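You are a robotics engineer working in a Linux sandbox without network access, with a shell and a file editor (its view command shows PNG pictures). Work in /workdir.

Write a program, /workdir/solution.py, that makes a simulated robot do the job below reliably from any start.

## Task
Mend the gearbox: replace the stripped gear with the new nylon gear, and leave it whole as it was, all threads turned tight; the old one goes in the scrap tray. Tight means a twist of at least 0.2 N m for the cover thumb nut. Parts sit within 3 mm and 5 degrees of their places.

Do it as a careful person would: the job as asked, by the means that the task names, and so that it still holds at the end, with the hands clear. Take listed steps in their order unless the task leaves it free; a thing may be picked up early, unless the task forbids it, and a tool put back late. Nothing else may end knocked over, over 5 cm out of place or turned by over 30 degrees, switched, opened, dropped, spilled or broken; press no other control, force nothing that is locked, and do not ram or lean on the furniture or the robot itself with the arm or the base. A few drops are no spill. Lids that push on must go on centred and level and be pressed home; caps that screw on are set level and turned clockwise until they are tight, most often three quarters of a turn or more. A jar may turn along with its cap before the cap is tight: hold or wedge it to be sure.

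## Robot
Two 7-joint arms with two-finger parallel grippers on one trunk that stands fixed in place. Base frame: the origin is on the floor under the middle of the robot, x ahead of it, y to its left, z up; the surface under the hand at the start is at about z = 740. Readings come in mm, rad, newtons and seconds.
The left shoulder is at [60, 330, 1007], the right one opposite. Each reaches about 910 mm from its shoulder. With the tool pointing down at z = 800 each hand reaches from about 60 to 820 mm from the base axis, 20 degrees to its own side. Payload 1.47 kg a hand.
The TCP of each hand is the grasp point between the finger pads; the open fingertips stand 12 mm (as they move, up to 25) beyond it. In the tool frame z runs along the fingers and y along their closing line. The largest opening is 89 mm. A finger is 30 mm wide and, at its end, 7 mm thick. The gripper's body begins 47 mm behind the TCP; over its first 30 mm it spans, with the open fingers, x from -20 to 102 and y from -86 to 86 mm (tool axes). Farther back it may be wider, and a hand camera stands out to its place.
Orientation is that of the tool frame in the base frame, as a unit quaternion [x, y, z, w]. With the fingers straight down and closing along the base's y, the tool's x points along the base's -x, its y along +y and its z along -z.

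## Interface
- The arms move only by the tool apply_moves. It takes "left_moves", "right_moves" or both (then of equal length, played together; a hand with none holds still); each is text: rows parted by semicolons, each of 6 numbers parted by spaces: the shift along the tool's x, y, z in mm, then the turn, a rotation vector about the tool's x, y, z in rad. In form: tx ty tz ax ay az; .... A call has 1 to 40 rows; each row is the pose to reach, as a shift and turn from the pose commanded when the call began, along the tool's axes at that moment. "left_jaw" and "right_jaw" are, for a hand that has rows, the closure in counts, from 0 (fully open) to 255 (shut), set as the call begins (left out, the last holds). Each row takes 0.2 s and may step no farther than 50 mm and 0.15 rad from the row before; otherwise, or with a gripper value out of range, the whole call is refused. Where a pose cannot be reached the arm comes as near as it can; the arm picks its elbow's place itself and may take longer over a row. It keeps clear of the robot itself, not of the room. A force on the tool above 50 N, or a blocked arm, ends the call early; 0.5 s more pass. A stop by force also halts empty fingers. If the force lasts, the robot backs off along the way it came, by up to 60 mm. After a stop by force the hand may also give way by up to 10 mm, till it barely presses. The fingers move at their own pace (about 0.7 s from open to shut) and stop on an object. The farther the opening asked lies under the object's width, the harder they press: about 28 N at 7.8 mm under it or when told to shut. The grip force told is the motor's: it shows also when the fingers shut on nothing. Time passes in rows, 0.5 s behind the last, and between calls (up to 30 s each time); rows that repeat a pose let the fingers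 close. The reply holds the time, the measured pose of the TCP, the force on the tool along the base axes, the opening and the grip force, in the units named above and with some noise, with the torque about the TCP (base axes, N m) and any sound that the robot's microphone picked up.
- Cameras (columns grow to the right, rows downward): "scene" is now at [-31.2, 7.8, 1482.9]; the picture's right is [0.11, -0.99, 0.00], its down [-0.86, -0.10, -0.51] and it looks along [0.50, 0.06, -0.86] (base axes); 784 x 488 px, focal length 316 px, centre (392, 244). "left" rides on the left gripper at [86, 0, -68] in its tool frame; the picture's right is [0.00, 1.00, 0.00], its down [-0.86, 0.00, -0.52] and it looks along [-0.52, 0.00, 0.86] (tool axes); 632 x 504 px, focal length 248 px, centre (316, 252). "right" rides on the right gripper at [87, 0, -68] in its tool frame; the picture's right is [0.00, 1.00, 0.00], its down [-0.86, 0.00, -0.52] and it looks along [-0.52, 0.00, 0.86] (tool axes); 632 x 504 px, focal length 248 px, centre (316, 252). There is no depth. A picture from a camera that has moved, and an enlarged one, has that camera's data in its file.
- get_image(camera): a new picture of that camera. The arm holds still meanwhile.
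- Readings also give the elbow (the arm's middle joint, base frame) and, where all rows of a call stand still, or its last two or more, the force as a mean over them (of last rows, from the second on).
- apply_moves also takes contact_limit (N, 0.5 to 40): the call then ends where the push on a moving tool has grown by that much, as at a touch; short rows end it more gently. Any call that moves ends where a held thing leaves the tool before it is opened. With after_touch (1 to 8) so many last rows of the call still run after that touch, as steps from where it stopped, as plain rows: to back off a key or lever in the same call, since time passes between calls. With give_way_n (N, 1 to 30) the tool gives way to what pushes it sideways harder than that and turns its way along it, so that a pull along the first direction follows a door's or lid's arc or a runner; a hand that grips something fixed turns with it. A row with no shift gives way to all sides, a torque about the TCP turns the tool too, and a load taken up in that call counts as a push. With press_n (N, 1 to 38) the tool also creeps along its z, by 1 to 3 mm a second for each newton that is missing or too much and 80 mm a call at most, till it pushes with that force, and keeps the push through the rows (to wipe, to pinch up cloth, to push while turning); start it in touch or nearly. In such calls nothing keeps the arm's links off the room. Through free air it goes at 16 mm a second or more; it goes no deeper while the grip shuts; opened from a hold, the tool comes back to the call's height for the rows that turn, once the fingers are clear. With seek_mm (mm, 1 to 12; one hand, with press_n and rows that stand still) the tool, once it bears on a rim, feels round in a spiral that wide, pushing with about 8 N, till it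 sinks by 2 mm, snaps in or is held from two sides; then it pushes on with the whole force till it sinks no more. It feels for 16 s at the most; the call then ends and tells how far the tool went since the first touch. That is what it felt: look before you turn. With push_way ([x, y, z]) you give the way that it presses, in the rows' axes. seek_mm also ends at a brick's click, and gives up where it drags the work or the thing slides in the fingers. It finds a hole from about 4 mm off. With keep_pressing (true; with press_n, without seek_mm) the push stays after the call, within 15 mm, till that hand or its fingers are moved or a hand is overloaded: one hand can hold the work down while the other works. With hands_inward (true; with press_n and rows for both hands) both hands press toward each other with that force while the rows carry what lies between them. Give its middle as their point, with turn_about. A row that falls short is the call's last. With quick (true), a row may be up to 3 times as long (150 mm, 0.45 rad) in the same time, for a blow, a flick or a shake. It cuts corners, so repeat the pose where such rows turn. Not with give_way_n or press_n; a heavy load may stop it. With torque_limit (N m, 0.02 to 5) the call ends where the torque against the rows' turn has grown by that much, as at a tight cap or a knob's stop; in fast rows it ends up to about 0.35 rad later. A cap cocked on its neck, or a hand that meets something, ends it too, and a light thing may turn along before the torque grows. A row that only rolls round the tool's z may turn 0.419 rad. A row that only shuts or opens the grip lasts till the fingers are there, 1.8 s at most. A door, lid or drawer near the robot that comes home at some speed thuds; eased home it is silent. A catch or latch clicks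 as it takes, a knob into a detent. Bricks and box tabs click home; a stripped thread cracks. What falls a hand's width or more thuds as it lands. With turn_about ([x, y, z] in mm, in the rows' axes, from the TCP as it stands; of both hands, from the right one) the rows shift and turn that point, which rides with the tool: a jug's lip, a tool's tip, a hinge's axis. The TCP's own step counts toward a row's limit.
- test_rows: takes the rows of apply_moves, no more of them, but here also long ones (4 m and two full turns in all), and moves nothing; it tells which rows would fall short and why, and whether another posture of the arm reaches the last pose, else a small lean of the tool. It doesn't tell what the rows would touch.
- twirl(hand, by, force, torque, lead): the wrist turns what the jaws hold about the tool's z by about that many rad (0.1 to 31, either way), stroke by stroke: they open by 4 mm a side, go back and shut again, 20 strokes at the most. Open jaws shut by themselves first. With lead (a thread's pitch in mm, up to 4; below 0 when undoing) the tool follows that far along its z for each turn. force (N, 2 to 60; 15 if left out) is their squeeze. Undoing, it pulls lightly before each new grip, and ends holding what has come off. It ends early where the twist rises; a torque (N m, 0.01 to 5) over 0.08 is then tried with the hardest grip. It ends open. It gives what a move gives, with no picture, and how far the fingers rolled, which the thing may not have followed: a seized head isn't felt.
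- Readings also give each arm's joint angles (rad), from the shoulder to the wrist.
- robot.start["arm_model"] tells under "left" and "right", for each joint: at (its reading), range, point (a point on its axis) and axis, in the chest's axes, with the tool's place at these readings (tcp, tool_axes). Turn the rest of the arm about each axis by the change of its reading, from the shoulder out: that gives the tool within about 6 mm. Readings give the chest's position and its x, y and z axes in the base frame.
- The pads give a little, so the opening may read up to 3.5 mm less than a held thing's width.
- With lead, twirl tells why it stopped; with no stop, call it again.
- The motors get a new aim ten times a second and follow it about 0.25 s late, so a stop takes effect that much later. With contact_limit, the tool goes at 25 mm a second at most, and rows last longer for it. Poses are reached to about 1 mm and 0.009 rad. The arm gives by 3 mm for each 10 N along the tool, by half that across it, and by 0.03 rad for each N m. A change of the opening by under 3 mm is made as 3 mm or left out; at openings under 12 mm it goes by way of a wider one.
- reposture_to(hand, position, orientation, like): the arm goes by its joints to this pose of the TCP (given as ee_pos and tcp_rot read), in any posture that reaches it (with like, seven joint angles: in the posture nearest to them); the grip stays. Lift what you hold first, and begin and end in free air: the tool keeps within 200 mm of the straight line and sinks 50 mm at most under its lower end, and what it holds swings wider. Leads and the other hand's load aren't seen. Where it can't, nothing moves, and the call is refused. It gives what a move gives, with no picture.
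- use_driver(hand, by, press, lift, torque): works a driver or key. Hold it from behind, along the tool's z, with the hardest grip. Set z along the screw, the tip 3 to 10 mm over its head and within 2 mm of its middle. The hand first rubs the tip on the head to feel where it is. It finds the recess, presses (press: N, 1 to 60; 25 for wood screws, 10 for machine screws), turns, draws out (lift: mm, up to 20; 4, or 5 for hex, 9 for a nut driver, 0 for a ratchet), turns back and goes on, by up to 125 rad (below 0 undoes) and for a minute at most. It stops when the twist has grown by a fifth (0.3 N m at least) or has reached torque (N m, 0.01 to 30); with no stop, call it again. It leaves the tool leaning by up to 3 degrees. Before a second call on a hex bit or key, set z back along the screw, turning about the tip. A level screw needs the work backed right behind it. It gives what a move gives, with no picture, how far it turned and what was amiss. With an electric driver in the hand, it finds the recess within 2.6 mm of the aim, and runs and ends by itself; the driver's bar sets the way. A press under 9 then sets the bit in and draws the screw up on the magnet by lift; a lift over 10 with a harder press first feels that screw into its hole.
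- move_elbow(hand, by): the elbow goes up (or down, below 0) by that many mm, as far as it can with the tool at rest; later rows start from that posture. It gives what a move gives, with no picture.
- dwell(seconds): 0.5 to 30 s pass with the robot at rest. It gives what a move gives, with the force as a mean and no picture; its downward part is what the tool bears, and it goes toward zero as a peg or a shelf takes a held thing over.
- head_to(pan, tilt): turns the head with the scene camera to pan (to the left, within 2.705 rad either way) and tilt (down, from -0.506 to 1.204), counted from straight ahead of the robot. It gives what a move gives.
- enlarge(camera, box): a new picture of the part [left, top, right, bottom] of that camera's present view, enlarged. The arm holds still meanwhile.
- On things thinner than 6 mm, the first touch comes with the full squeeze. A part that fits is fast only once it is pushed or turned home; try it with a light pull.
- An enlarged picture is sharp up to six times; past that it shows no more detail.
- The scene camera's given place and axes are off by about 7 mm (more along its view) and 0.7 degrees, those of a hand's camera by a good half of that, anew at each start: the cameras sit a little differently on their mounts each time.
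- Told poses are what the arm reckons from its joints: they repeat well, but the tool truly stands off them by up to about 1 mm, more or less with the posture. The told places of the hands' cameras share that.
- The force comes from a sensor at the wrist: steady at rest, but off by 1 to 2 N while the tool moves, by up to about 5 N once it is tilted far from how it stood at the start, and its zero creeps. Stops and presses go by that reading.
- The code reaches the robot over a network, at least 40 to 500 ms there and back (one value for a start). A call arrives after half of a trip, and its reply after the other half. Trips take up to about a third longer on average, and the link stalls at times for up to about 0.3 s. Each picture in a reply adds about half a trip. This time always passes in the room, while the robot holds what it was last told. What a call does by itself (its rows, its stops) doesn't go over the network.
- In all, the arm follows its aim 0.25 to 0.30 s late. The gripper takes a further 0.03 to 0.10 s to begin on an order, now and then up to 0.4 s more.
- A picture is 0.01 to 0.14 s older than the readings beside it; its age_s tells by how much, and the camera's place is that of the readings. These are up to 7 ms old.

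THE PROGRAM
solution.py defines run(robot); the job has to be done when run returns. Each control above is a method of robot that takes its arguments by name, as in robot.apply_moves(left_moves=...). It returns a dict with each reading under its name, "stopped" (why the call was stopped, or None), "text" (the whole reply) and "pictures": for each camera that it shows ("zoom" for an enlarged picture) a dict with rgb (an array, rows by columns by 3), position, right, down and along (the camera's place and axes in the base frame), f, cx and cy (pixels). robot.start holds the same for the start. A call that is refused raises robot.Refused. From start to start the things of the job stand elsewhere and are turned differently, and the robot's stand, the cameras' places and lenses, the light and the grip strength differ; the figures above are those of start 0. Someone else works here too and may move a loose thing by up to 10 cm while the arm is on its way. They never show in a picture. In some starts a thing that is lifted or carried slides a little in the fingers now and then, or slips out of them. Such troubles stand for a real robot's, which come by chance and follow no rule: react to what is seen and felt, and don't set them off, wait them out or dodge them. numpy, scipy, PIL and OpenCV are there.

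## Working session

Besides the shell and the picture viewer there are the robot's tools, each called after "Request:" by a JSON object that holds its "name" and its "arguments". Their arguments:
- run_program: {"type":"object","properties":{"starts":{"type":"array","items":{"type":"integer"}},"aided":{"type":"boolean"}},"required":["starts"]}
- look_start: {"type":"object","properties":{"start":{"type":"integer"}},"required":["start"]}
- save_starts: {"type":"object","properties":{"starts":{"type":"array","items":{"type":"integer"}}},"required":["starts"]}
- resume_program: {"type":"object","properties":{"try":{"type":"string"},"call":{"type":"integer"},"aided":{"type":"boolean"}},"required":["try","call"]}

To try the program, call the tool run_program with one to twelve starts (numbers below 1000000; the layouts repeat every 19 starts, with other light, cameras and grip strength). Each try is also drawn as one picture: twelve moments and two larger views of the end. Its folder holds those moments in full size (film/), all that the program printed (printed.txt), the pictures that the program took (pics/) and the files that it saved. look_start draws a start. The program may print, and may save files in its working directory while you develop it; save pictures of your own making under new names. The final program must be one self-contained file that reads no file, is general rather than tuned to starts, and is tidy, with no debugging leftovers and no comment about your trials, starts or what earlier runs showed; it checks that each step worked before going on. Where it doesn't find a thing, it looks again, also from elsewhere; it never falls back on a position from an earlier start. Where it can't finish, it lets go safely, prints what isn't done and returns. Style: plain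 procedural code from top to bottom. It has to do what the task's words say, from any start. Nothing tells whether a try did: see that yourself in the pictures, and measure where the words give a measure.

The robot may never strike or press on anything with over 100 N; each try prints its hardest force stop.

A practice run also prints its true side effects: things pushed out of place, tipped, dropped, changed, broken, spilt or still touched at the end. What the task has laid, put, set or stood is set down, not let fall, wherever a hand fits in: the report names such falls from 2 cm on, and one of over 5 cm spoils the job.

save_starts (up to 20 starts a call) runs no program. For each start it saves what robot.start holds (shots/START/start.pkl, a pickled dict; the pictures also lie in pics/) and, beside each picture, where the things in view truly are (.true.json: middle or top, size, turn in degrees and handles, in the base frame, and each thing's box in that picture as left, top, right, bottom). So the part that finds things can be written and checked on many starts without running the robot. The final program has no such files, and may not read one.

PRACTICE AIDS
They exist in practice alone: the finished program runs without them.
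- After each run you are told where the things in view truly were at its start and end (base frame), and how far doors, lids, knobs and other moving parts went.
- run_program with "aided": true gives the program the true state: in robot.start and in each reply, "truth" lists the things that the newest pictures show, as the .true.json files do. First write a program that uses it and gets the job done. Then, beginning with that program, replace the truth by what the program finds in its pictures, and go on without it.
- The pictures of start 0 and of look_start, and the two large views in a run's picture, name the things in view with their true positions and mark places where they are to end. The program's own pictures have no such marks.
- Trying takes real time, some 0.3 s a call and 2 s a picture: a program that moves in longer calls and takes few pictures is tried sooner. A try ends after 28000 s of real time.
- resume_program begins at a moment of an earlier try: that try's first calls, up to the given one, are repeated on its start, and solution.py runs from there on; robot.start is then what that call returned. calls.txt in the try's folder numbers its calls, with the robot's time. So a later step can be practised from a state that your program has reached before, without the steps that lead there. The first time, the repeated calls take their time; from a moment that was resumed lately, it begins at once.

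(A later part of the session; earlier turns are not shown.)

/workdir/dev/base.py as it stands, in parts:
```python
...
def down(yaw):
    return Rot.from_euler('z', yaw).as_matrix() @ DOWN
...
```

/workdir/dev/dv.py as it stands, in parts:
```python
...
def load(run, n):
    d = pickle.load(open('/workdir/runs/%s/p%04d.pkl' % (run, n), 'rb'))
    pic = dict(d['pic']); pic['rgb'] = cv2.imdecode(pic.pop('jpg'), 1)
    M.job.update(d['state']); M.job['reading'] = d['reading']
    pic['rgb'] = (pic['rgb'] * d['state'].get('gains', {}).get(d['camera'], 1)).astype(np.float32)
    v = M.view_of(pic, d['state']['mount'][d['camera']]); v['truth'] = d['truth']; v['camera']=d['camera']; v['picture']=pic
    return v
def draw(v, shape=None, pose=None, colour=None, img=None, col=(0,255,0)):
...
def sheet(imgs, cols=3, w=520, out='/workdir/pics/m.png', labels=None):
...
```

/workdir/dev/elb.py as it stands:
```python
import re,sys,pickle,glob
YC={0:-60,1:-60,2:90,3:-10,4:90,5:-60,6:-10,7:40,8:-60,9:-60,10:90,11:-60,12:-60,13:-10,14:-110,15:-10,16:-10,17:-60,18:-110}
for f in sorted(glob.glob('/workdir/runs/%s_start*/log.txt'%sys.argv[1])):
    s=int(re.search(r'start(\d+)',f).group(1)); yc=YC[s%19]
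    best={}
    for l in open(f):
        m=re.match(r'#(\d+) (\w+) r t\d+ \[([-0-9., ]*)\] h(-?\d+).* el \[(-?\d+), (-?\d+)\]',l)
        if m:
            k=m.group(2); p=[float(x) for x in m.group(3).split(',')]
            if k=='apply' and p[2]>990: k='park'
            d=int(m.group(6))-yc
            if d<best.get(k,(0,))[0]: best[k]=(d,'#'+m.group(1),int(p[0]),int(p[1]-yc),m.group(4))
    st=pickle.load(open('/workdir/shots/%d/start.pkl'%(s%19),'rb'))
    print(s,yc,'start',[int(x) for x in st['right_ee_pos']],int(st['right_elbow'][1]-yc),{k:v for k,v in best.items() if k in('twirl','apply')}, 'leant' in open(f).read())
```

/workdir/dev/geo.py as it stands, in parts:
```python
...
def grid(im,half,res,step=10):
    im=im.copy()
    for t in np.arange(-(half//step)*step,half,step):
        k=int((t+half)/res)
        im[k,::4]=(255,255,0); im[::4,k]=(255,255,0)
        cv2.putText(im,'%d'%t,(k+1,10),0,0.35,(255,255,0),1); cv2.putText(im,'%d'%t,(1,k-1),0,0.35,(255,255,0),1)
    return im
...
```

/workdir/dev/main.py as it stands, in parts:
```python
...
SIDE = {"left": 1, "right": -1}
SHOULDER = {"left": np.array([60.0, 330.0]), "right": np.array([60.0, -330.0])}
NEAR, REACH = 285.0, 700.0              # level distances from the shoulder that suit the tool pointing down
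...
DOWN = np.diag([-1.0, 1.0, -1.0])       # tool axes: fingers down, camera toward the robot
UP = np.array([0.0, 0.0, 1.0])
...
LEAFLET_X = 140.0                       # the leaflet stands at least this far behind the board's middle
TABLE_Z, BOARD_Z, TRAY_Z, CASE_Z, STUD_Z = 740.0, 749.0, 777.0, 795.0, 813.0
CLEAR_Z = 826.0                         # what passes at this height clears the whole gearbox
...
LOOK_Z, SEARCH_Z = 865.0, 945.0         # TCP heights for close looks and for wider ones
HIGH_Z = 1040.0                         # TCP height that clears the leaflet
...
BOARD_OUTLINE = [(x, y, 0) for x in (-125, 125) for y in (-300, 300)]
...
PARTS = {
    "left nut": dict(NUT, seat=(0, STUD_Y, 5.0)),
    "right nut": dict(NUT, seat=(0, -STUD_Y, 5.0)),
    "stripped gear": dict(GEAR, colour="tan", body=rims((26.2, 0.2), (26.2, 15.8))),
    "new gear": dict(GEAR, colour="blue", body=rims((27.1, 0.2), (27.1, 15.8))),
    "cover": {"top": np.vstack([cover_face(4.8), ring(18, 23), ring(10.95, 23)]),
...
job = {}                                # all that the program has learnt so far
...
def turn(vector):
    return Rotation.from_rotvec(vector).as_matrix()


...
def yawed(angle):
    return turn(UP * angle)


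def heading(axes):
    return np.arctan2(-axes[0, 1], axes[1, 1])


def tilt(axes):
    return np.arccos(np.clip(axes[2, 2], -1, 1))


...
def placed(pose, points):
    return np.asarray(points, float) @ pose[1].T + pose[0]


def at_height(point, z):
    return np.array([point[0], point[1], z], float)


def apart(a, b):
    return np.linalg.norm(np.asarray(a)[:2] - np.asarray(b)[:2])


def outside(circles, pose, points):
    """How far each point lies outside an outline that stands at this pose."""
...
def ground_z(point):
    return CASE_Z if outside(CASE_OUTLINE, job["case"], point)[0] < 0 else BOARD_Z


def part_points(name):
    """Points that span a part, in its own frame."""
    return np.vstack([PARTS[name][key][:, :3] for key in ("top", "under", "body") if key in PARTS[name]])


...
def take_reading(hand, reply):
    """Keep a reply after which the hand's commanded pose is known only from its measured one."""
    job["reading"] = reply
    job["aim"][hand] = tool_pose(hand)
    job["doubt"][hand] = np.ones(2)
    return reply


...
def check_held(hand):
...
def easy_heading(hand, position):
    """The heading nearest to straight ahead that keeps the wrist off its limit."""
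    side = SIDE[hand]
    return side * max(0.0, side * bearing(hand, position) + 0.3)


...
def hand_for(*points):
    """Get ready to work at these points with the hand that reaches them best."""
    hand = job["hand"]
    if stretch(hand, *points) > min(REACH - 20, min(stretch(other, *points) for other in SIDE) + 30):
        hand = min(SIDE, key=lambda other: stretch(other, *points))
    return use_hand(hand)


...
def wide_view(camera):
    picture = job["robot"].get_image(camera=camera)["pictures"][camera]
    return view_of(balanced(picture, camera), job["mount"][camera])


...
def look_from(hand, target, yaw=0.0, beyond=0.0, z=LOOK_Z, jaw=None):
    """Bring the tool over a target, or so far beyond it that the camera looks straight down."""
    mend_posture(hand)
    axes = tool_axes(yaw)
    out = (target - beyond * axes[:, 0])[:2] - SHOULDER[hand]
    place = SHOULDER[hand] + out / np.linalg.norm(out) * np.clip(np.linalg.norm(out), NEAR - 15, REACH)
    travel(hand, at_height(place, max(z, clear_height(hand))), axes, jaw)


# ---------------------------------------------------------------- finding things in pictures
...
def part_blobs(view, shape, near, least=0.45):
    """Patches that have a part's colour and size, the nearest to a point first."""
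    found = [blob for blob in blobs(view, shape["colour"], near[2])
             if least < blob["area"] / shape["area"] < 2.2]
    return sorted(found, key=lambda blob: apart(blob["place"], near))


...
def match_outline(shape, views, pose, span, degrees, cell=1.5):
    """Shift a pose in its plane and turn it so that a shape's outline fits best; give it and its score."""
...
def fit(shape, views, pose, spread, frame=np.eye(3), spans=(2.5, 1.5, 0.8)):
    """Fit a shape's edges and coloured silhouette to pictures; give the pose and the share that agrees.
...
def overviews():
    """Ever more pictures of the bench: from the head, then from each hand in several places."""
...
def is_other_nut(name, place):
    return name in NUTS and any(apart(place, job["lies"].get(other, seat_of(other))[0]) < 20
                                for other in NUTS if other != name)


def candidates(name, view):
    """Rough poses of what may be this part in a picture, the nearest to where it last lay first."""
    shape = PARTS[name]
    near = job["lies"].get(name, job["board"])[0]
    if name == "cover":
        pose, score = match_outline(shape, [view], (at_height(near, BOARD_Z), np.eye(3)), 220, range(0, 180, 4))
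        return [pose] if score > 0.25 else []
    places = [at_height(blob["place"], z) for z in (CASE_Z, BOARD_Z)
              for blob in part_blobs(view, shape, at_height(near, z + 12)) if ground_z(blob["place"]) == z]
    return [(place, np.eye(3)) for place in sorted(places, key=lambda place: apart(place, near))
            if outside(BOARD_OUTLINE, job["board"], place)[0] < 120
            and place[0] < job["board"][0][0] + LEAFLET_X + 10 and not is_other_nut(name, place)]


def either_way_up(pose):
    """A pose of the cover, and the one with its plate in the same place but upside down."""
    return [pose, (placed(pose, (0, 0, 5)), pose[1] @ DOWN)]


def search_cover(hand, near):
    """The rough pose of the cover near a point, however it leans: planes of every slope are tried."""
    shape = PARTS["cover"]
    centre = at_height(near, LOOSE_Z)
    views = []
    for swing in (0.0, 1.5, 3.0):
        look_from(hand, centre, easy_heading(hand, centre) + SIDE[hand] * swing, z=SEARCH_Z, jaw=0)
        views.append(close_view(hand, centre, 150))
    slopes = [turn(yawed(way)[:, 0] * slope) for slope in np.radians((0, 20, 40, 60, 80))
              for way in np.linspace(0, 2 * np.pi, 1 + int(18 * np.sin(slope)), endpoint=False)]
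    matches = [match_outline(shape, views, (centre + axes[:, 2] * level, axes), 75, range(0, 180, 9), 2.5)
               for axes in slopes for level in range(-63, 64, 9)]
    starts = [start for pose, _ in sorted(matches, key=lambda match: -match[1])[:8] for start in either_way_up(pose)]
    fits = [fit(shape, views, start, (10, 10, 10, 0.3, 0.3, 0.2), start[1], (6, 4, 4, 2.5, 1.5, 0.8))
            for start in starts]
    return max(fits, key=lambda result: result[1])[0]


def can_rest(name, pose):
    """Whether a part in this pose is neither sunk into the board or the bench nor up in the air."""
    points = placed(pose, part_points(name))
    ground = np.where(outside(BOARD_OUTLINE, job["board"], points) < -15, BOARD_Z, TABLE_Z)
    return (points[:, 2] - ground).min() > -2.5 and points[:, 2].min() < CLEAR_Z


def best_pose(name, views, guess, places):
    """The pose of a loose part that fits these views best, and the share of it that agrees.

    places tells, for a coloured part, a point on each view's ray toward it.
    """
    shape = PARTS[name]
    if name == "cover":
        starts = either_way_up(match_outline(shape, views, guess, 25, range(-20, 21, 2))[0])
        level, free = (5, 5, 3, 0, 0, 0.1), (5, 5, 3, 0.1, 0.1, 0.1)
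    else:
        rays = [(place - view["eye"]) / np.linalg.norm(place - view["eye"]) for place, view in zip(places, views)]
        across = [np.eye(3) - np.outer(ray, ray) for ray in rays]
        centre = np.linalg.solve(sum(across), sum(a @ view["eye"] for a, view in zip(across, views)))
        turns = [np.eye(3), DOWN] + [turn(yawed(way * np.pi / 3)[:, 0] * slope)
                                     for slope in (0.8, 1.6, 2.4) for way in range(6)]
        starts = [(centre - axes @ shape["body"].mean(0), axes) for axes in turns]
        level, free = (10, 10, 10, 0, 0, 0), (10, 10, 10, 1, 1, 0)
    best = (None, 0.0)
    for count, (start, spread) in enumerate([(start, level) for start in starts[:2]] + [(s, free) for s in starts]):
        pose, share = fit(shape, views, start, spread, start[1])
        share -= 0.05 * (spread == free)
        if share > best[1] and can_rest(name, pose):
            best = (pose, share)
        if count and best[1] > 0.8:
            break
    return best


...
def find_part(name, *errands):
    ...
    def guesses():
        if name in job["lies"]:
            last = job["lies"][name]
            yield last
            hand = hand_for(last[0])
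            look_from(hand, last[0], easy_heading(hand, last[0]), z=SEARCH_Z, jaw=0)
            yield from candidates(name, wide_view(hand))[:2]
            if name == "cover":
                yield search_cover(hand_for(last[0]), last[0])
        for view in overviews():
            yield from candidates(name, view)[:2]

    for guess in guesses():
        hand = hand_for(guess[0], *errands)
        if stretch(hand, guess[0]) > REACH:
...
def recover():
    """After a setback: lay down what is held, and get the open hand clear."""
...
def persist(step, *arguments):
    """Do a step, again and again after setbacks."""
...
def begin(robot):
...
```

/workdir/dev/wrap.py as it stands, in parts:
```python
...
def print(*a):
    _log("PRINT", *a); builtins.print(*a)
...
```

```bash
cd /workdir; python3 dev/sm.py 022_start31 022_start36 022_start49 022_start34| cut -c1-1200; python3 dev/elb.py 022 | cut -c1-200; grep -c DROP runs/022_*/log.txt
```

```text
--- 022_start31
aside aside 
#94 DROP left nut from [-21  62 854] -> [([-42,82,756],180),([-91,-61,756],0)] "left nut slipped out of the fingers" ml#105:t180 0.90 aside 
#123 DROP cover from [  0  -1 857] -> [([0,0,806],0)] "cover slipped out of the fingers" mr#129:t0 0.89 mr#135:t0 0.89 aside mr#182:t0 1.00 G(-23 0.00 24.0) mr#210:t0 0.78 G(-2 -0.00 40.0) ml#241:t0 0.98 G(-0 0.00 25.3) ml#284:t180 0.92 G(135 0.90 25.3) aside "left arm cannot reach [ 326. -156.  815.]" ml#333:t0 0.92 G(-0 0.00 25.3) 
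#343 DROP left nut from [-36  80 853] -> [([-70,139,756],180),([0,-57,807],0)] "left nut slipped out of the fingers" ml#349:None ml#362:t180 0.92 G(-0 -0.50 25.3) aside "left arm cannot reach [310. 135. 926.]" ml#430:t0 0.94 G(-0 0.00 25.3) "The gearbox is mended."
--- 022_start36
aside aside aside mr#152:t0 1.00 G(-1 0.00 24.0) 
#163 DROP new gear from [ 10 -45 870] -> [([36,-135,763],180)] "new gear slipped out of the fingers" mr#169:None mr#186:t180 0.82 G(-135 0.90 53.0) aside mr#221:None mr#237:t90 0.76 G(-8 0.30 53.0) aside mr#290:t0 0.97 G(-0 0.00 24.0) mr#320:t0 0.83 G(-4 -0.00 40.0) 
#331 DROP cover from [  0   0 858] -> [([-72,-68,783],91)] "cover slipped out of the fingers" mr#345:None 0.26 ml#359:None 0.14 S#368tilt 81 ml#375:None 0.00 mr#385:None 0.14 ml#396:None 0.11 ml#408:None 0.19 mr#419:None 0.20 ml#429:None 0.17 ml#437:None 0.13 ml#445:None 0.17 "Stopped, as the cover is not to be found. "
--- 022_start49
aside aside 
#95 DROP left nut from [-25  69 854] -> [([-53,77,756],180),([-86,-40,756],0)] "left nut slipped out of the fingers" ml#106:t180 0.90 aside ml#156:t17 0.75 G(-1 -0.30 24.0) 
#170 DROP new gear from [  0   0 870] -> [([-1,0,791],0)] "new gear slipped out of the fingers" ml#179:t0 0.88 mr#213:t0 0.87 G(-2 -0.00 40.0) mr#242:t0 1.00 G(-0 0.00 25.3) 
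#251 DROP right nut from [-86 -42 809] -> [([-53,74,756],180),([-86,-42,756],0)] "right nut slipped out of the fingers" mr#263:t0 0.97 G(11 0.00 25.3) ml#312:t180 0.89 G(135 0.90 25.3) aside ml#351:t89 0.75 G(136 0.00 25.3) aside ml#389:t0 0.97 G(-0 0.00 25.3) "The gearbox is mended."
--- 022_start34
aside "right nut slipped out of the fingers" mr#75:t0 0.96 aside aside 
#122 DROP cover from [  56 -148  819] -> [([58,-147,760],0)] "cover slipped out of the fingers" mr#133:t0 0.73 
#149 DROP stripped gear from [ 11  47 870] -> [([0,0,791],0)] "stripped gear slipped out of the fingers" ml#152:None ml#164:t2 0.66 mr#196:t0 0.96 G(-0 0.00 24.0) 
#205 DROP new gear from [  -9 -166  824] -> [([-10,-166,763],0)] "new gear slipped out of the fingers" mr#218:t0 0.96 G(11 0.00 24.0) "fingers did not close on the new gear" mr#230:None mr#242:t0 0.96 G(-19 0.00 24.0) "new gear slipped out of the fingers" mr#260:t0 0.95 G(-40 0.00 24.0) mr#289:t0 0.77 G(0 0.00 40.0) 
#298 DROP cover from [  58 -148  804] -> [([59,-148,760],0)] "cover slipped out of the fingers" mr#310:t0 0.80 G(-45 0.00 40.0) aside mr#331:t0 0.85 G(-45 0.00 40.0) mr#361:t0 0.95 G(-0 0.00 25.3) ml#405:t0 0.99 G(-0 0.00 25.3) "The gearbox is mended."
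31 -60 start [409, -216, 1064] -411 {'apply': (-287, '#216', 401, -180, '-2')} False
32 -10 start [418, -197, 1058] -444 {'apply': (-347, '#196', 378, -166, '11'), 'twirl': (-287, '#309', 464, -59, '-30')} False
33 -110 start [482, -389, 1038] -165 {'apply': (-392, '#335', 468, -213, '-69'), 'twirl': (-339, '#381', 462, -57, '-162')} False
34 -10 start [436, -153, 1012] -393 {'apply': (-330, '#119', 570, -148, '0'), 'twirl': (-314, '#65', 514, -59, '40')} False
35 -10 start [444, -126, 1030] -327 {'apply': (-341, '#69', 496, -93, '40'), 'twirl': (-323, '#109', 515, -58, '39')} False
36 -60 start [445, -294, 1014] -399 {'apply': (-385, '#274', 323, -131, '0')} False
37 -110 start [430, -289, 1013] -362 {'apply': (-236, '#88', 465, 57, '50'), 'twirl': (-230, '#86', 464, 56, '50')} False
49 -60 start [513, -337, 1002] -446 {'apply': (-298, '#257', 335, -55, '-69'), 'twirl': (-239, '#288', 415, -57, '-114')} False
runs/022_start31/log.txt:3
runs/022_start32/log.txt:5
runs/022_start33/log.txt:3
runs/022_start34/log.txt:4
runs/022_start35/log.txt:5
runs/022_start36/log.txt:2
runs/022_start37/log.txt:2
runs/022_start49/log.txt:3
```

```bash
cd /workdir; grep -E "search_cover|TRUE gear cover" runs/022_start36/log.txt runs/019_start1/log.txt runs/019_start2/log.txt | tail -40 | grep -B1 search_cover; cat > dev/t13.py <<'E'
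import sys,re,time,glob; sys.path.insert(0,'/workdir/dev')
from dv import *
def f(p): return None if p is None else (p[0].round(1).tolist(), round(np.degrees(M.heading(p[1]))), round(np.degrees(M.tilt(p[1]))))
def last(run,n,k=3):
    ns=sorted(int(x[-8:-4]) for x in glob.glob('/workdir/runs/%s/p*.pkl'%run)); ns=[x for x in ns if x<=n]; return ns[-k:]
ims=[]
for run,n in (('022_start36',368),('019_start1',380),('019_start2',465)):
    vs=[load(run,k) for k in last(run,n)]
    ims+=[draw(v) for v in vs]
sheet(ims,cols=3,w=420)
E
python3 dev/t13.py
```

```text
runs/022_start36/log.txt:      TRUE gear cover [342.0, -127.0, 783.0] yaw -72.0 tilt 91 [735.0, 832.0]
runs/022_start36/log.txt:    search_cover left -> ([407.3 -53.  774. ] yaw 60.7 tilt 81.3)
--
runs/019_start1/log.txt:      TRUE gear cover [468.0, -25.0, 822.0] yaw -95.0 tilt 8 [800.0, 844.0]
runs/019_start1/log.txt:    search_cover right -> ([466.4 -23.8 810.5] yaw -5.1 tilt 7.5)
--
runs/019_start1/log.txt:      TRUE gear cover [336.0, -21.0, 771.0] yaw -95.0 tilt 106 [722.0, 821.0]
runs/019_start1/log.txt:    search_cover right -> ([472.2 -63.6 769.7] yaw 44.1 tilt 100.7)
--
runs/019_start2/log.txt:      TRUE gear cover [327.0, 61.0, 757.0] yaw -85.0 tilt 162 [733.0, 781.0]
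runs/019_start2/log.txt:    search_cover left -> ([465.5 105.3 765.1] yaw 1.4 tilt 41.1)
```

View /workdir/pics/m.png

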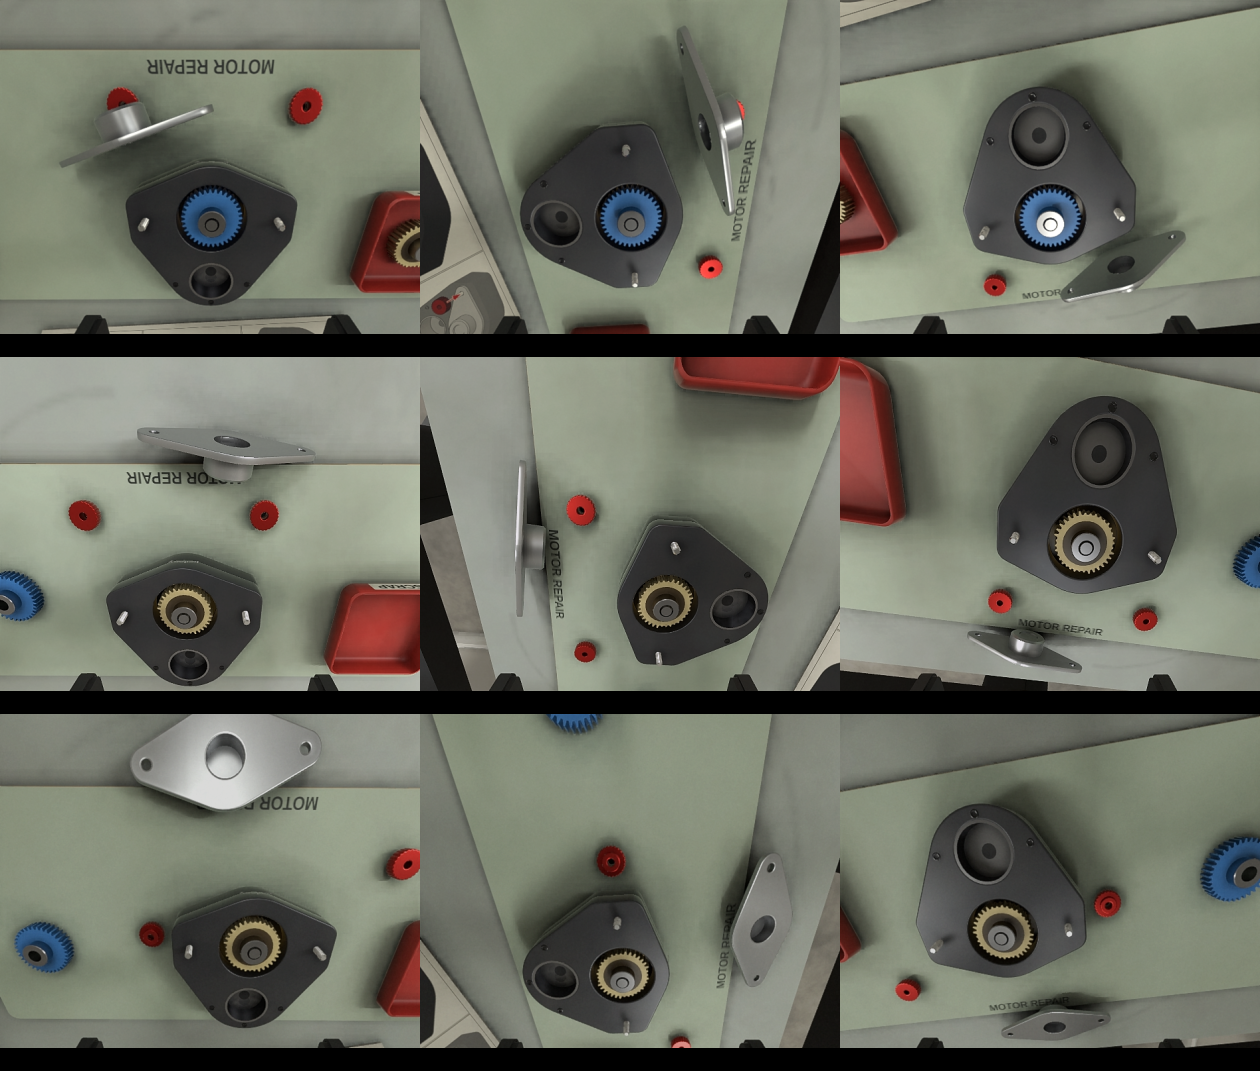

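```bash
cd /workdir; python3 - <<'E'
p='dev/main.py'; s=open(p).read()
def rep(a,b,n=1):
    global s
    assert s.count(a)==n,(a,s.count(a))
    s=s.replace(a,b)
rep('''        if name in job["lies"]:
            last = job["lies"][name]
            yield last
            hand = hand_for(last[0])
            look_from(hand, last[0], easy_heading(hand, last[0]), z=SEARCH_Z, jaw=0)
            yield from candidates(name, wide_view(hand))[:2]
            if name == "cover":
                yield search_cover(hand_for(last[0]), last[0])
        for view in overviews():
            yield from candidates(name, view)[:2]
''','''        if name in job["lies"]:
            last = job["lies"][name]
            yield last
            hand = hand_for(last[0])
            look_from(hand, last[0], easy_heading(hand, last[0]), z=SEARCH_Z, jaw=0)
            yield from candidates(name, wide_view(hand))[:2]
        if name == "cover":
            squares = [placed(job["board"], (x, y, 0)) for x in (-105, 30) for y in (-200, -65, 65, 200)]
            for place in [last[0]] + sorted(squares, key=lambda square: apart(square, last[0]))[:6]:
                yield search_cover(hand_for(place), place)
        for view in overviews():
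            yield from candidates(name, view)[:2]
''')
open(p,'w').write(s)
E
cat > dev/e32.py <<'E'


def _run(robot):
    import glob
    d = pickle.load(open("/workdir/runs/%s/p%04d.pkl" % (RUN, CALL), "rb"))
    st = pickle.load(open("/workdir/shots/%d/start.pkl" % (int(RUN.split("start")[1]) % 19), "rb"))
    real = robot.start
    robot.start = st; begin(robot); robot.start = real
    job.update(d["state"])
    for hand in SIDE: take_reading(hand, real if "left_ee_pos" in real else d["reading"])
    take_reading(job["hand"], robot.dwell(seconds=0.5))
    try: check_held(job["hand"])
    except Setback as e: print(e)
    recover()
    try: persist(*STEP)
    except Stuck as e: print("STUCK", e)
E
(cat dev/main.py dev/wrap.py dev/e32.py; echo 'RUN, CALL, STEP = "022_start36", 331, (fit_part, "cover")') > solution.py; grep -n "^#33[01] " runs/022_start36/log.txt | cut -c1-100; sed -n 329,333p runs/022_start36/calls.txt | cut -c1-100
```

```text
428:#330 apply r t894 [414.1, -59.4, 858.4] h-1 F [-0.7, 0.1, -0.4] w 0.0 g 22.5 el [113, -279] {'ri
429:#331 get_image right
329 891.8 s apply_moves
330 893.7 s apply_moves
331 893.9 s get_image
332 895.3 s apply_moves
333 896.6 s dwell
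```

Request:
{"name": "resume_program", "arguments": {"try": "022_start36", "call": 331, "aided": true}}

```text
start 36: the program ran to its end; ended at 1447 s after 233 calls; force stops 0; side effects: none; picture: runs/023_start36/film.png
truly, at the start (base frame, mm): new nylon gear middle [454.0, -219.0, 763.0], turned 123.0 degrees; gear cover middle [415.0, -60.0, 806.0], turned -90.0 degrees; cover thumb nut middle [415.0, -2.0, 807.0], turned -90.0 degrees; cover thumb nut middle [415.0, -118.0, 807.0], turned -90.0 degrees; mend scrap top [455.0, 160.0, 753.0], turned -90.0 degrees; motor gear case middle [441.0, -60.0, 781.0], turned -90.0 degrees; repair kit board middle [415.0, -60.0, 744.0], turned -90.0 degrees; scrap tray middle [455.0, 160.0, 763.0], turned -90.0 degrees; gearbox leaflet middle [681.0, -79.0, 873.0], turned -87.0 degrees
truly, at the end (base frame, mm): new nylon gear middle [415.0, -59.0, 791.0], turned 173.0 degrees; gear cover middle [342.0, -127.0, 783.0], turned -72.0 degrees; cover thumb nut middle [329.0, 18.0, 756.0], turned 89.0 degrees; cover thumb nut middle [328.0, -132.0, 756.0], turned 89.0 degrees; stripped gear middle [455.0, 160.0, 767.0], turned -89.0 degrees; mend scrap top [455.0, 160.0, 753.0], turned -90.0 degrees; motor gear case middle [441.0, -59.0, 781.0], turned -90.0 degrees; repair kit board middle [415.0, -60.0, 744.0], turned -90.0 degrees; scrap tray middle [455.0, 160.0, 763.0], turned -90.0 degrees; gearbox leaflet middle [717.0, -76.0, 873.0], turned -86.0 degrees
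the cover slipped out of the fingers
STUCK the cover is not to be found
```

```bash
cd /workdir; python3 dev/sm.py 023_start36; grep -E "search_cover|best_pose|leaflet|stopped|leant" runs/023_start36/log.txt | cut -c1-200; awk '/^#/ && $2=="apply"' runs/023_start36/log.txt | awk -F'[][,]' '$2>500' | cut -c1-110 | head -30
```

```text
--- 023_start36
"the cover slipped out of the fingers" mr#15:None 0.28 ml#30:None 0.00 S#39tilt 79 ml#46:None 0.00 S#59tilt 80 mr#67:None 0.00 S#78tilt 59 ml#86:None 0.00 S#95tilt 39 ml#102:None 0.00 S#111tilt 24 ml#117:None 0.20 S#130tilt 123 mr#138:None 0.25 S#149tilt 140 ml#156:None 0.20 mr#165:None 0.09 ml#175:None 0.14 ml#187:None 0.19 mr#199:None 0.18 ml#210:None 0.22 mr#221:None 0.12 ml#233:None 0.10 "STUCK the cover is not to be found"
    best_pose cover -> (([401.9 -59.  793.7] yaw 0.2 tilt 0.0), 0.31)
    best_pose cover -> (([403.  -60.5 791.6] yaw 1.2 tilt 0.0), 0.28)
    best_pose cover -> (None, 0.00)
    search_cover left -> ([413.3 -46.4 758.8] yaw 84.2 tilt 79.1)
    best_pose cover -> (None, 0.00)
    search_cover right -> ([417.5 -56.  771.7] yaw 169.2 tilt 80.0)
    best_pose cover -> (None, 0.00)
    search_cover left -> ([407.2 -56.4 742.5] yaw 135.3 tilt 59.7)
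    best_pose cover -> (None, 0.00)
    search_cover left -> ([407.2 -56.1 788.7] yaw 115.0 tilt 39.6)
    best_pose cover -> (None, 0.00)
    search_cover left -> ([321.5 -38.1 753.1] yaw 170.7 tilt 24.9)
    best_pose cover -> (([317.6 -37.8 752.5] yaw 166.8 tilt 24.9), 0.20)
    search_cover right -> ([ 519.6 -165.9  786.2] yaw 166.7 tilt 123.9)
    best_pose cover -> (([ 524.1 -141.9  780.9] yaw 166.9 tilt 121.3), 0.25)
    search_cover left -> ([460.4 138.  810.2] yaw 60.3 tilt 140.6)
    best_pose cover -> (([467.  136.4 799.6] yaw 64.0 tilt 39.4), 0.20)
    best_pose cover -> (([ 467.7 -105.5  748.8] yaw 114.3 tilt 0.0), 0.09)
    best_pose cover -> (([317.2 -29.2 747.1] yaw 165.9 tilt 0.0), 0.14)
    best_pose cover -> (([316.6 -76.7 752.5] yaw 13.6 tilt 0.0), 0.19)
    best_pose cover -> (([ 642.7 -131.5  748.4] yaw 18.6 tilt 0.0), 0.18)
    best_pose cover -> (([641.1  56.7 744.6] yaw 161.7 tilt 0.0), 0.22)
    best_pose cover -> (([ 649.7 -101.2  747.9] yaw 55.7 tilt 0.0), 0.12)
    best_pose cover -> (([317.3 -29.4 748.8] yaw 166.1 tilt 4.4), 0.10)
#132 apply r t1270 [515.9, -179.9, 929.3] h-68 F [-0.8, -0.2, 0.0] w 65.9 g 0.1 el [130, -312] {'right_jaw': 6
#133 apply r t1271 [515.7, -179.7, 869.6] h-69 F [-0.5, 0.4, 0.4] w 65.9 g 0.0 el [156, -310] {'right_jaw': 66
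#136 apply r t1275 [524.8, -166.4, 869.7] h-0 F [-1.2, -0.2, 0.0] w 65.9 g 0.0 el [169, -314] {'right_jaw': 66
#192 apply r t1389 [629.2, -147.5, 924.0] h-69 F [-1.4, 0.5, 0.1] w 65.9 g 0.1 el [242, -312] {'right_jaw': 66
#193 apply r t1391 [629.2, -148.7, 865.4] h-69 F [-2.3, 0.0, 1.1] w 65.9 g 0.0 el [257, -313] {'right_jaw': 66
#196 apply r t1394 [638.6, -136.3, 865.4] h-7 F [-1.5, -0.1, -0.3] w 65.9 g 0.0 el [274, -329] {'right_jaw': 6
#197 apply r t1395 [639.2, -134.8, 864.6] h0 F [-1.4, 0.5, -0.2] w 65.9 g 0.0 el [275, -329] {'right_jaw': 66}
#203 apply l t1404 [534.7, 163.9, 970.8] h48 F [-0.4, 1.2, 1.0] w 65.9 g 0.0 el [131, 280] {'left_jaw': 66}  
#204 apply l t1406 [623.6, 58.3, 926.1] h69 F [-0.7, 1.0, 0.9] w 65.9 g 0.1 el [221, 192] {'left_jaw': 66}  
#205 apply l t1408 [623.6, 58.4, 865.5] h69 F [-1.7, 1.5, 1.9] w 65.5 g 0.1 el [226, 179] {'left_jaw': 66}  
#208 apply l t1412 [633.5, 44.4, 864.0] h0 F [-0.7, 1.2, 1.1] w 65.9 g 0.1 el [240, 183] {'left_jaw': 66}  
#214 apply r t1422 [639.1, -87.0, 924.7] h-69 F [-0.9, -0.2, -0.6] w 65.9 g 0.2 el [278, -312] {'right_jaw': 6
#215 apply r t1423 [638.1, -85.4, 866.8] h-69 F [-3.3, 0.6, 3.2] w 65.9 g 0.1 el [288, -314] {'right_jaw': 66}
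#218 apply r t1427 [647.0, -75.2, 864.6] h-7 F [-1.4, -0.1, 0.0] w 65.9 g 0.0 el [306, -321] {'right_jaw': 66}
#219 apply r t1428 [648.9, -73.3, 864.9] h-0 F [-0.9, 0.1, -0.4] w 65.9 g 0.1 el [307, -321] {'right_jaw': 66}
```

```bash
cd /workdir; python3 - <<'E'
import json,glob
XC={0:415,1:465,2:465,3:465,4:515,5:565,6:415,7:515,8:515,9:465,10:515,11:415,12:415,13:465,14:465,15:515,16:515,17:415,18:465}
seen=set()
for f in sorted(glob.glob('shots/*/*/*.true.json')+glob.glob('shots/*/*.true.json')):
    s=int(f.split('/')[1]); d=json.load(open(f))
    d=d if isinstance(d,list) else d.get('things',d)
    for t in d:
        if 'leaflet' in t['name'] and s%19 not in seen:
            seen.add(s%19); print(s,round(t['centre'][0]-XC[s%19]),{k:v for k,v in t.items() if k not in('name','box')})
E
```

```text
0 331 {'centre': [746.0, -67.0, 873.0], 'size': [420.0, 193.0, 265.0], 'yaw': -74.0, 'tilt': 0, 'foot_top_z': [740.0, 1005.0]}
1 307 {'centre': [772.0, -167.0, 873.0], 'size': [420.0, 193.0, 265.0], 'yaw': -91.0, 'tilt': 0, 'foot_top_z': [740.0, 1005.0]}
11 273 {'centre': [688.0, -136.0, 873.0], 'size': [420.0, 193.0, 265.0], 'yaw': -99.0, 'tilt': 0, 'foot_top_z': [740.0, 1005.0]}
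12 353 {'centre': [768.0, 48.0, 873.0], 'size': [420.0, 193.0, 265.0], 'yaw': -101.0, 'tilt': 0, 'foot_top_z': [740.0, 1005.0]}
13 272 {'centre': [737.0, -91.0, 873.0], 'size': [420.0, 193.0, 265.0], 'yaw': -91.0, 'tilt': 0, 'foot_top_z': [740.0, 1005.0]}
16 277 {'centre': [792.0, -69.0, 873.0], 'size': [420.0, 193.0, 265.0], 'yaw': -88.0, 'tilt': 0, 'foot_top_z': [740.0, 1005.0]}
17 266 {'centre': [681.0, -79.0, 873.0], 'size': [420.0, 193.0, 265.0], 'yaw': -87.0, 'tilt': 0, 'foot_top_z': [740.0, 1005.0]}
18 345 {'centre': [810.0, -88.0, 873.0], 'size': [420.0, 193.0, 265.0], 'yaw': -81.0, 'tilt': 0, 'foot_top_z': [740.0, 1005.0]}
2 308 {'centre': [773.0, 113.0, 873.0], 'size': [420.0, 193.0, 265.0], 'yaw': -77.0, 'tilt': 0, 'foot_top_z': [740.0, 1005.0]}
3 293 {'centre': [758.0, 21.0, 873.0], 'size': [420.0, 193.0, 265.0], 'yaw': -76.0, 'tilt': 0, 'foot_top_z': [740.0, 1005.0]}
4 330 {'centre': [845.0, 92.0, 873.0], 'size': [420.0, 193.0, 265.0], 'yaw': -82.0, 'tilt': 0, 'foot_top_z': [740.0, 1005.0]}
6 271 {'centre': [686.0, -7.0, 873.0], 'size': [420.0, 193.0, 265.0], 'yaw': -92.0, 'tilt': 0, 'foot_top_z': [740.0, 1005.0]}
9 353 {'centre': [818.0, 29.0, 873.0], 'size': [420.0, 193.0, 265.0], 'yaw': -84.0, 'tilt': 0, 'foot_top_z': [740.0, 1005.0]}
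```

```bash
cd /workdir; python3 - <<'E'
p='dev/main.py'; s=open(p).read()
def rep(a,b,n=1):
    global s
    assert s.count(a)==n,(a,s.count(a))
    s=s.replace(a,b)
rep('''    place = SHOULDER[hand] + out / np.linalg.norm(out) * np.clip(np.linalg.norm(out), NEAR - 15, REACH)
''','''    place = SHOULDER[hand] + out / np.linalg.norm(out) * np.clip(np.linalg.norm(out), NEAR - 15, REACH)
    if z < HIGH_Z:
        place[0] = min(place[0], job["board"][0][0] + LEAFLET_X - 40)
''')
rep('''        return [pose] if score > 0.25 else []
    places = [at_height(blob["place"], z) for z in (CASE_Z, BOARD_Z)
              for blob in part_blobs(view, shape, at_height(near, z + 12)) if ground_z(blob["place"]) == z]
    return [(place, np.eye(3)) for place in sorted(places, key=lambda place: apart(place, near))
            if outside(BOARD_OUTLINE, job["board"], place)[0] < 120
            and place[0] < job["board"][0][0] + LEAFLET_X + 10 and not is_other_nut(name, place)]
''','''        poses = [pose] if score > 0.25 else []
    else:
        poses = [(at_height(blob["place"], z), np.eye(3)) for z in (CASE_Z, BOARD_Z)
                 for blob in part_blobs(view, shape, at_height(near, z + 12)) if ground_z(blob["place"]) == z]
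    return [(place, axes) for place, axes in sorted(poses, key=lambda pose: apart(pose[0], near))
            if outside(BOARD_OUTLINE, job["board"], place)[0] < 120
            and place[0] < job["board"][0][0] + LEAFLET_X + 10 and not is_other_nut(name, place)]
''')
open(p,'w').write(s)
E
cat > dev/t14.py <<'E'
import sys,re,time,glob; sys.path.insert(0,'/workdir/dev')
from dv import *
def f(p): return None if p is None else (p[0].round(1).tolist(), round(np.degrees(M.heading(p[1]))), round(np.degrees(M.tilt(p[1]))))
def last(run,n,k=3):
    ns=sorted(int(x[-8:-4]) for x in glob.glob('/workdir/runs/%s/p*.pkl'%run)); ns=[x for x in ns if x<=n]; return ns[-k:]
def ground(points):
    g=np.where(M.outside(M.BOARD_OUTLINE,M.job['board'],points)<-15,M.BOARD_Z,M.TABLE_Z)
    return np.where(M.outside(M.CASE_OUTLINE,M.job['case'],points)<-3,M.CASE_Z,g)
ef=M.edge_field
def edge_field(view,grid,cell,signed):
    if 'g' not in cache or cache['g'] is not grid:
        pts=grid.reshape(-1,3); cache['g']=grid; cache['m']=(pts[:,2]>ground(pts)-4).reshape(grid.shape[:2])
    return ef(view,grid,cell,signed)*cache['m']
cache={}
M.edge_field=edge_field
def search(views,near):
    shape=M.PARTS['cover']; centre=M.at_height(near,M.LOOSE_Z)
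    slopes = [M.turn(M.yawed(way)[:, 0] * slope) for slope in np.radians((0, 20, 40, 60, 80))
              for way in np.linspace(0, 2 * np.pi, 1 + int(18 * np.sin(slope)), endpoint=False)]
    matches = [M.match_outline(shape, views, (centre + axes[:, 2] * level, axes), 75, range(0, 180, 9), 2.5)
               for axes in slopes for level in range(-63, 64, 9)]
    top=sorted(matches, key=lambda match: -match[1])[:8]
    out=[]
    for pose,sc in top:
        for start in M.either_way_up(pose):
            p,s=M.fit(shape, views, start, (10, 10, 10, 0.3, 0.3, 0.2), start[1], (6, 4, 4, 2.5, 1.5, 0.8))
            print('  ',f(pose),round(sc,2),f(p),round(s,2),M.can_rest('cover',p)); out.append((s,p))
    return max(out,key=lambda x:x[0])
ims=[]
for run,n,c in (('023_start36',59,(-105,-65,0)),):
    vs=[load(run,k) for k in last(run,n)]; t=time.time()
    s,p=search(vs,M.job['board'][0]+c); print(run,f(p),s,time.time()-t)
    ims+=[draw(v,M.PARTS['cover'],p) for v in vs]
sheet(ims,cols=3,w=420)
E
python3 dev/t14.py
```

```text
   ([341.4, -126.3, 768.0], 27, 0) 0.38 ([341.4, -126.1, 769.3], 27, 4) 0.22 True
   ([341.4, -126.3, 768.0], 27, 0) 0.38 ([340.0, -125.4, 772.5], 28, 179) 0.17 True
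   ([336.4, -128.8, 759.0], 27, 0) 0.37 ([336.2, -128.3, 761.6], 24, 4) 0.22 True
   ([336.4, -128.8, 759.0], 27, 0) 0.37 ([338.7, -128.0, 769.6], 23, 174) 0.19 False
   ([348.9, -130.0, 773.3], 10, 20) 0.37 ([354.9, -126.7, 783.2], 8, 21) 0.21 True
   ([348.9, -130.0, 773.3], 10, 20) 0.37 ([356.4, -129.6, 788.6], 7, 157) 0.18 True
   ([326.4, -133.8, 741.0], 27, 0) 0.36 ([325.7, -133.8, 743.5], 25, 5) 0.17 False
   ([326.4, -133.8, 741.0], 27, 0) 0.36 ([327.7, -131.8, 752.6], 26, 177) 0.13 False
   ([338.9, -129.3, 764.0], 10, 20) 0.36 ([339.8, -129.2, 764.1], 12, 17) 0.17 False
   ([338.9, -129.3, 764.0], 10, 20) 0.36 ([338.6, -130.1, 768.1], 13, 166) 0.13 False
   ([356.4, -138.6, 783.3], 168, 40) 0.36 ([359.3, -140.0, 788.1], 168, 39) 0.19 False
   ([356.4, -138.6, 783.3], 168, 40) 0.36 ([357.6, -141.7, 791.7], 169, 142) 0.16 False
   ([346.4, -121.3, 777.0], 27, 0) 0.36 ([351.4, -121.6, 781.7], 27, 7) 0.22 True
   ([346.4, -121.3, 777.0], 27, 0) 0.36 ([349.7, -123.3, 784.3], 25, 174) 0.17 True
   ([345.3, -120.7, 775.9], 19, 20) 0.35 ([343.9, -122.9, 774.4], 17, 14) 0.22 True
   ([345.3, -120.7, 775.9], 19, 20) 0.35 ([341.8, -124.3, 777.3], 15, 166) 0.19 True
023_start36 ([351.4, -121.6, 781.7], 27, 7) 0.2222222222222222 47.214940309524536
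```

View /workdir/pics/m.png

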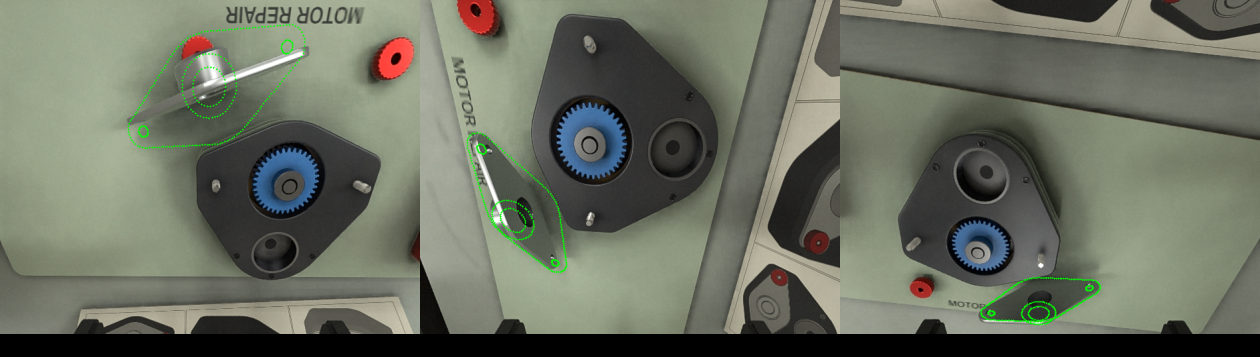

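```bash
cd /workdir; python3 - <<'E'
s=open('dev/t14.py').read()
a=s.index("    top=sorted"); b=s.index("ims=[]")
s=s[:a]+'''    top=sorted(matches, key=lambda match: -match[1])[:4]
    out=[]
    for pose,sc in top:
        for roll in np.arange(12)*np.pi/6:
            axes=pose[1]@M.turn((0,roll,0)); start=(M.placed(pose,(0,0,2.5))-2.5*axes[:,2],axes)
            pts=M.placed(start,M.part_points('cover')); lift=max(0,(ground(pts)-pts[:,2]).max())
            start=(start[0]+M.UP*lift,axes)
            p,s=M.fit(shape, views, start, (10, 10, 10, 0.3, 0.3, 0.2), start[1], (8, 8, 6, 4, 4, 2.5, 1.5, 0.8))
            out.append((s,p))
    for s,p in sorted(out,key=lambda x:-x[0])[:5]: print('  ',f(p),round(s,2),M.can_rest('cover',p))
    return max(out,key=lambda x:x[0])
'''+s[b:]
s=s.replace("(('023_start36',59,(-105,-65,0)),)","(('023_start36',59,(-105,-65,0)),('019_start1',380,(-105,65,0)),('019_start2',465,(-105,-65,0)))")
open('dev/t14.py','w').write(s)
E
python3 dev/t14.py
```

```text
   ([350.0, -123.3, 779.8], 17, 91) 0.4 False
   ([351.0, -125.9, 781.4], 17, 95) 0.36 False
   ([348.7, -122.4, 779.4], 22, 94) 0.36 False
   ([346.3, -127.6, 780.7], 17, 85) 0.35 False
   ([345.8, -127.5, 780.4], 17, 85) 0.31 False
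023_start36 ([350.0, -123.3, 779.8], 17, 91) 0.39756367663344405 57.28201985359192
   ([356.5, -47.3, 788.7], 170, 90) 0.35 True
   ([362.6, -39.4, 792.1], 167, 77) 0.33 True
   ([356.2, -40.5, 793.5], 164, 103) 0.3 True
   ([361.2, -37.8, 793.5], 166, 61) 0.3 True
   ([349.3, -46.4, 788.5], 168, 88) 0.29 True
019_start1 ([356.5, -47.3, 788.7], 170, 90) 0.34811529933481156 61.982945680618286
   ([325.1, 61.4, 768.0], 5, 162) 0.66 True
   ([325.1, 61.4, 768.0], 5, 162) 0.66 True
   ([325.1, 61.4, 768.0], 5, 162) 0.66 True
   ([325.1, 61.4, 768.0], 5, 162) 0.66 True
   ([325.1, 61.4, 768.0], 5, 162) 0.66 True
019_start2 ([325.1, 61.4, 768.0], 5, 162) 0.6633444075304541 65.19660305976868
```

View /workdir/pics/m.png

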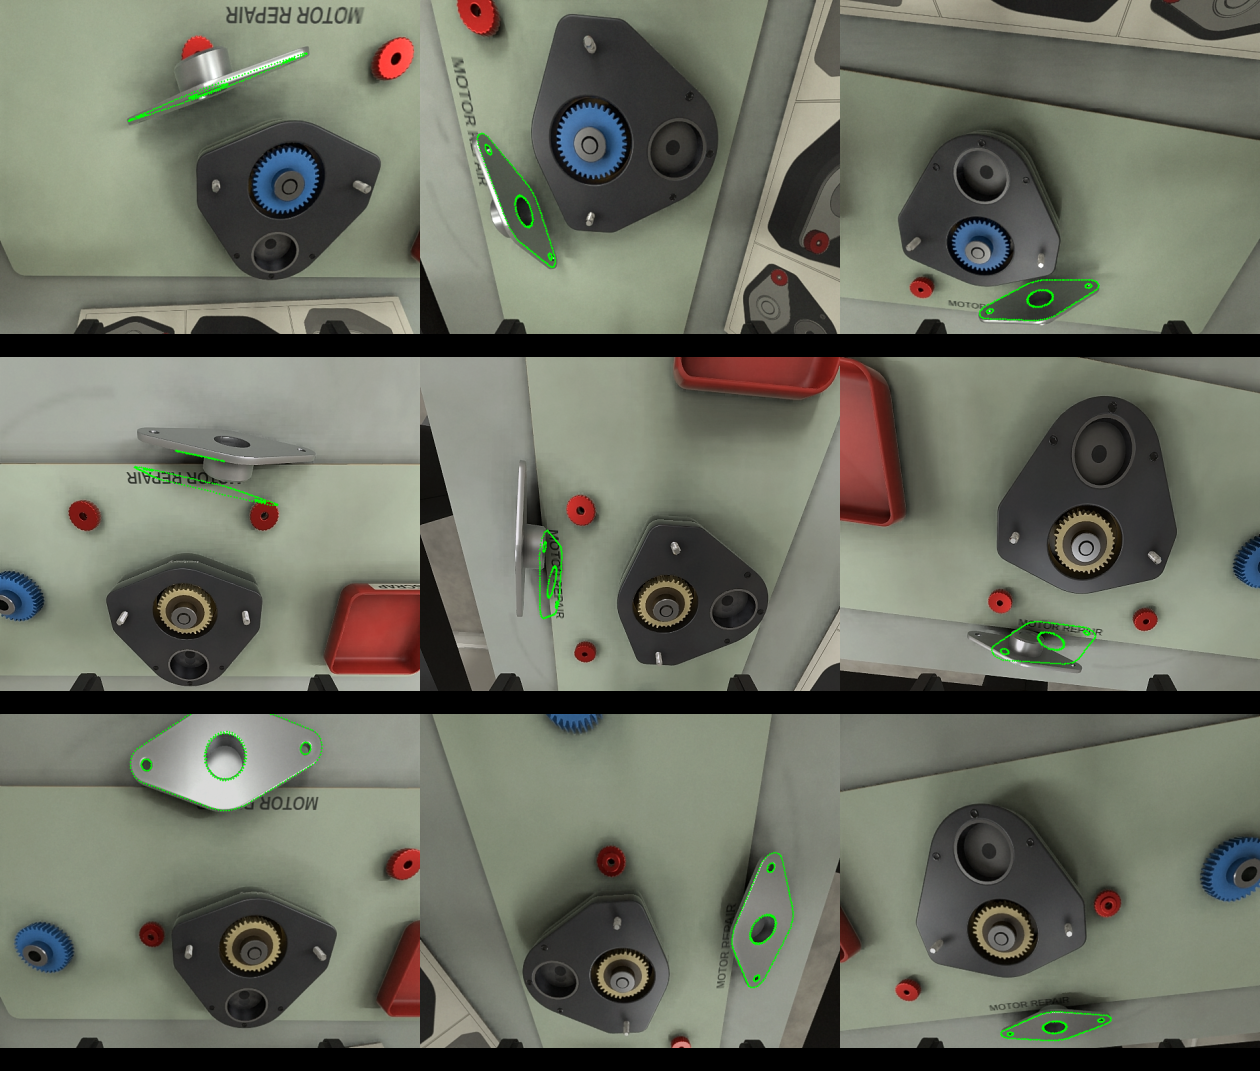

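```bash
cd /workdir; python3 - <<'E'
p='dev/main.py'; s=open(p).read()
def rep(a,b,n=1):
    global s
    assert s.count(a)==n,(a,s.count(a))
    s=s.replace(a,b)
rep('''    starts = [start for pose, _ in sorted(matches, key=lambda match: -match[1])[:8] for start in either_way_up(pose)]
    fits = [fit(shape, views, start, (10, 10, 10, 0.3, 0.3, 0.2), start[1], (6, 4, 4, 2.5, 1.5, 0.8))
            for start in starts]
    return max(fits, key=lambda result: result[1])[0]
''','''    poses = [pose for pose, _ in sorted(matches, key=lambda match: -match[1]) if pose[0][2] > ground_z(pose[0])]
    fits = [fit(shape, views, start, (10, 10, 10, 0.3, 0.3, 0.2), start[1], (8, 8, 6, 4, 4, 2.5, 1.5, 0.8))
            for pose in poses[:5] for start in rolled(pose, 12)]
    return max(fits, key=lambda result: result[1] * can_rest("cover", result[0]))[0]
''')
rep('''def either_way_up(pose):
    """A pose of the cover, and the one with its plate in the same place but upside down."""
    return [pose, (placed(pose, (0, 0, 5)), pose[1] @ DOWN)]
''','''def rolled(pose, count):
    """Poses of the cover with its plate rolled about its long middle line, in so many equal steps."""
    turns = [pose[1] @ turn((0, 2 * np.pi * step / count, 0)) for step in range(count)]
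    return [(placed(pose, UP * 2.5) - axes @ UP * 2.5, axes) for axes in turns]
''')
rep("either_way_up(match_outline(shape, views, guess, 25, range(-20, 21, 2))[0])","rolled(match_outline(shape, views, guess, 25, range(-20, 21, 2))[0], 2)")
rep('''    return (points[:, 2] - ground).min() > -2.5 and points[:, 2].min() < CLEAR_Z
''','''    return (ground - points[:, 2]).max() < 2.5 + 4 * np.sin(tilt(pose[1])) and points[:, 2].min() < CLEAR_Z
''')
# can_rest goes before its first use
a=s.index('def can_rest'); b=s.index('def best_pose'); blk=s[a:b]; s=s[:a]+s[b:]
s=s.replace('def rolled(',blk+'def rolled(')
open(p,'w').write(s)
E
(cat dev/main.py dev/wrap.py dev/e32.py; echo 'RUN, CALL, STEP = "022_start36", 331, (fit_part, "cover")') > solution.py
```

```text
(no output)
```

Request:
{"name": "resume_program", "arguments": {"try": "022_start36", "call": 331, "aided": true}}

```text
start 36: the program ran to its end; ended at 1404 s after 202 calls; force stops 0; side effects: none; picture: runs/024_start36/film.png
truly, at the start (base frame, mm): new nylon gear middle [454.0, -219.0, 763.0], turned 123.0 degrees; gear cover middle [415.0, -60.0, 806.0], turned -90.0 degrees; cover thumb nut middle [415.0, -2.0, 807.0], turned -90.0 degrees; cover thumb nut middle [415.0, -118.0, 807.0], turned -90.0 degrees; mend scrap top [455.0, 160.0, 753.0], turned -90.0 degrees; motor gear case middle [441.0, -60.0, 781.0], turned -90.0 degrees; repair kit board middle [415.0, -60.0, 744.0], turned -90.0 degrees; scrap tray middle [455.0, 160.0, 763.0], turned -90.0 degrees; gearbox leaflet middle [681.0, -79.0, 873.0], turned -87.0 degrees
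truly, at the end (base frame, mm): new nylon gear middle [415.0, -59.0, 791.0], turned 173.0 degrees; gear cover middle [342.0, -127.0, 783.0], turned -72.0 degrees; cover thumb nut middle [329.0, 18.0, 756.0], turned 89.0 degrees; cover thumb nut middle [328.0, -132.0, 756.0], turned 89.0 degrees; stripped gear middle [455.0, 160.0, 767.0], turned -89.0 degrees; mend scrap top [455.0, 160.0, 753.0], turned -90.0 degrees; scrap tray middle [455.0, 160.0, 763.0], turned -90.0 degrees; motor gear case middle [441.0, -59.0, 781.0], turned -90.0 degrees; repair kit board middle [415.0, -60.0, 744.0], turned -90.0 degrees; gearbox leaflet middle [681.0, -79.0, 873.0], turned -87.0 degrees
the cover slipped out of the fingers
STUCK the cover is not to be found
```

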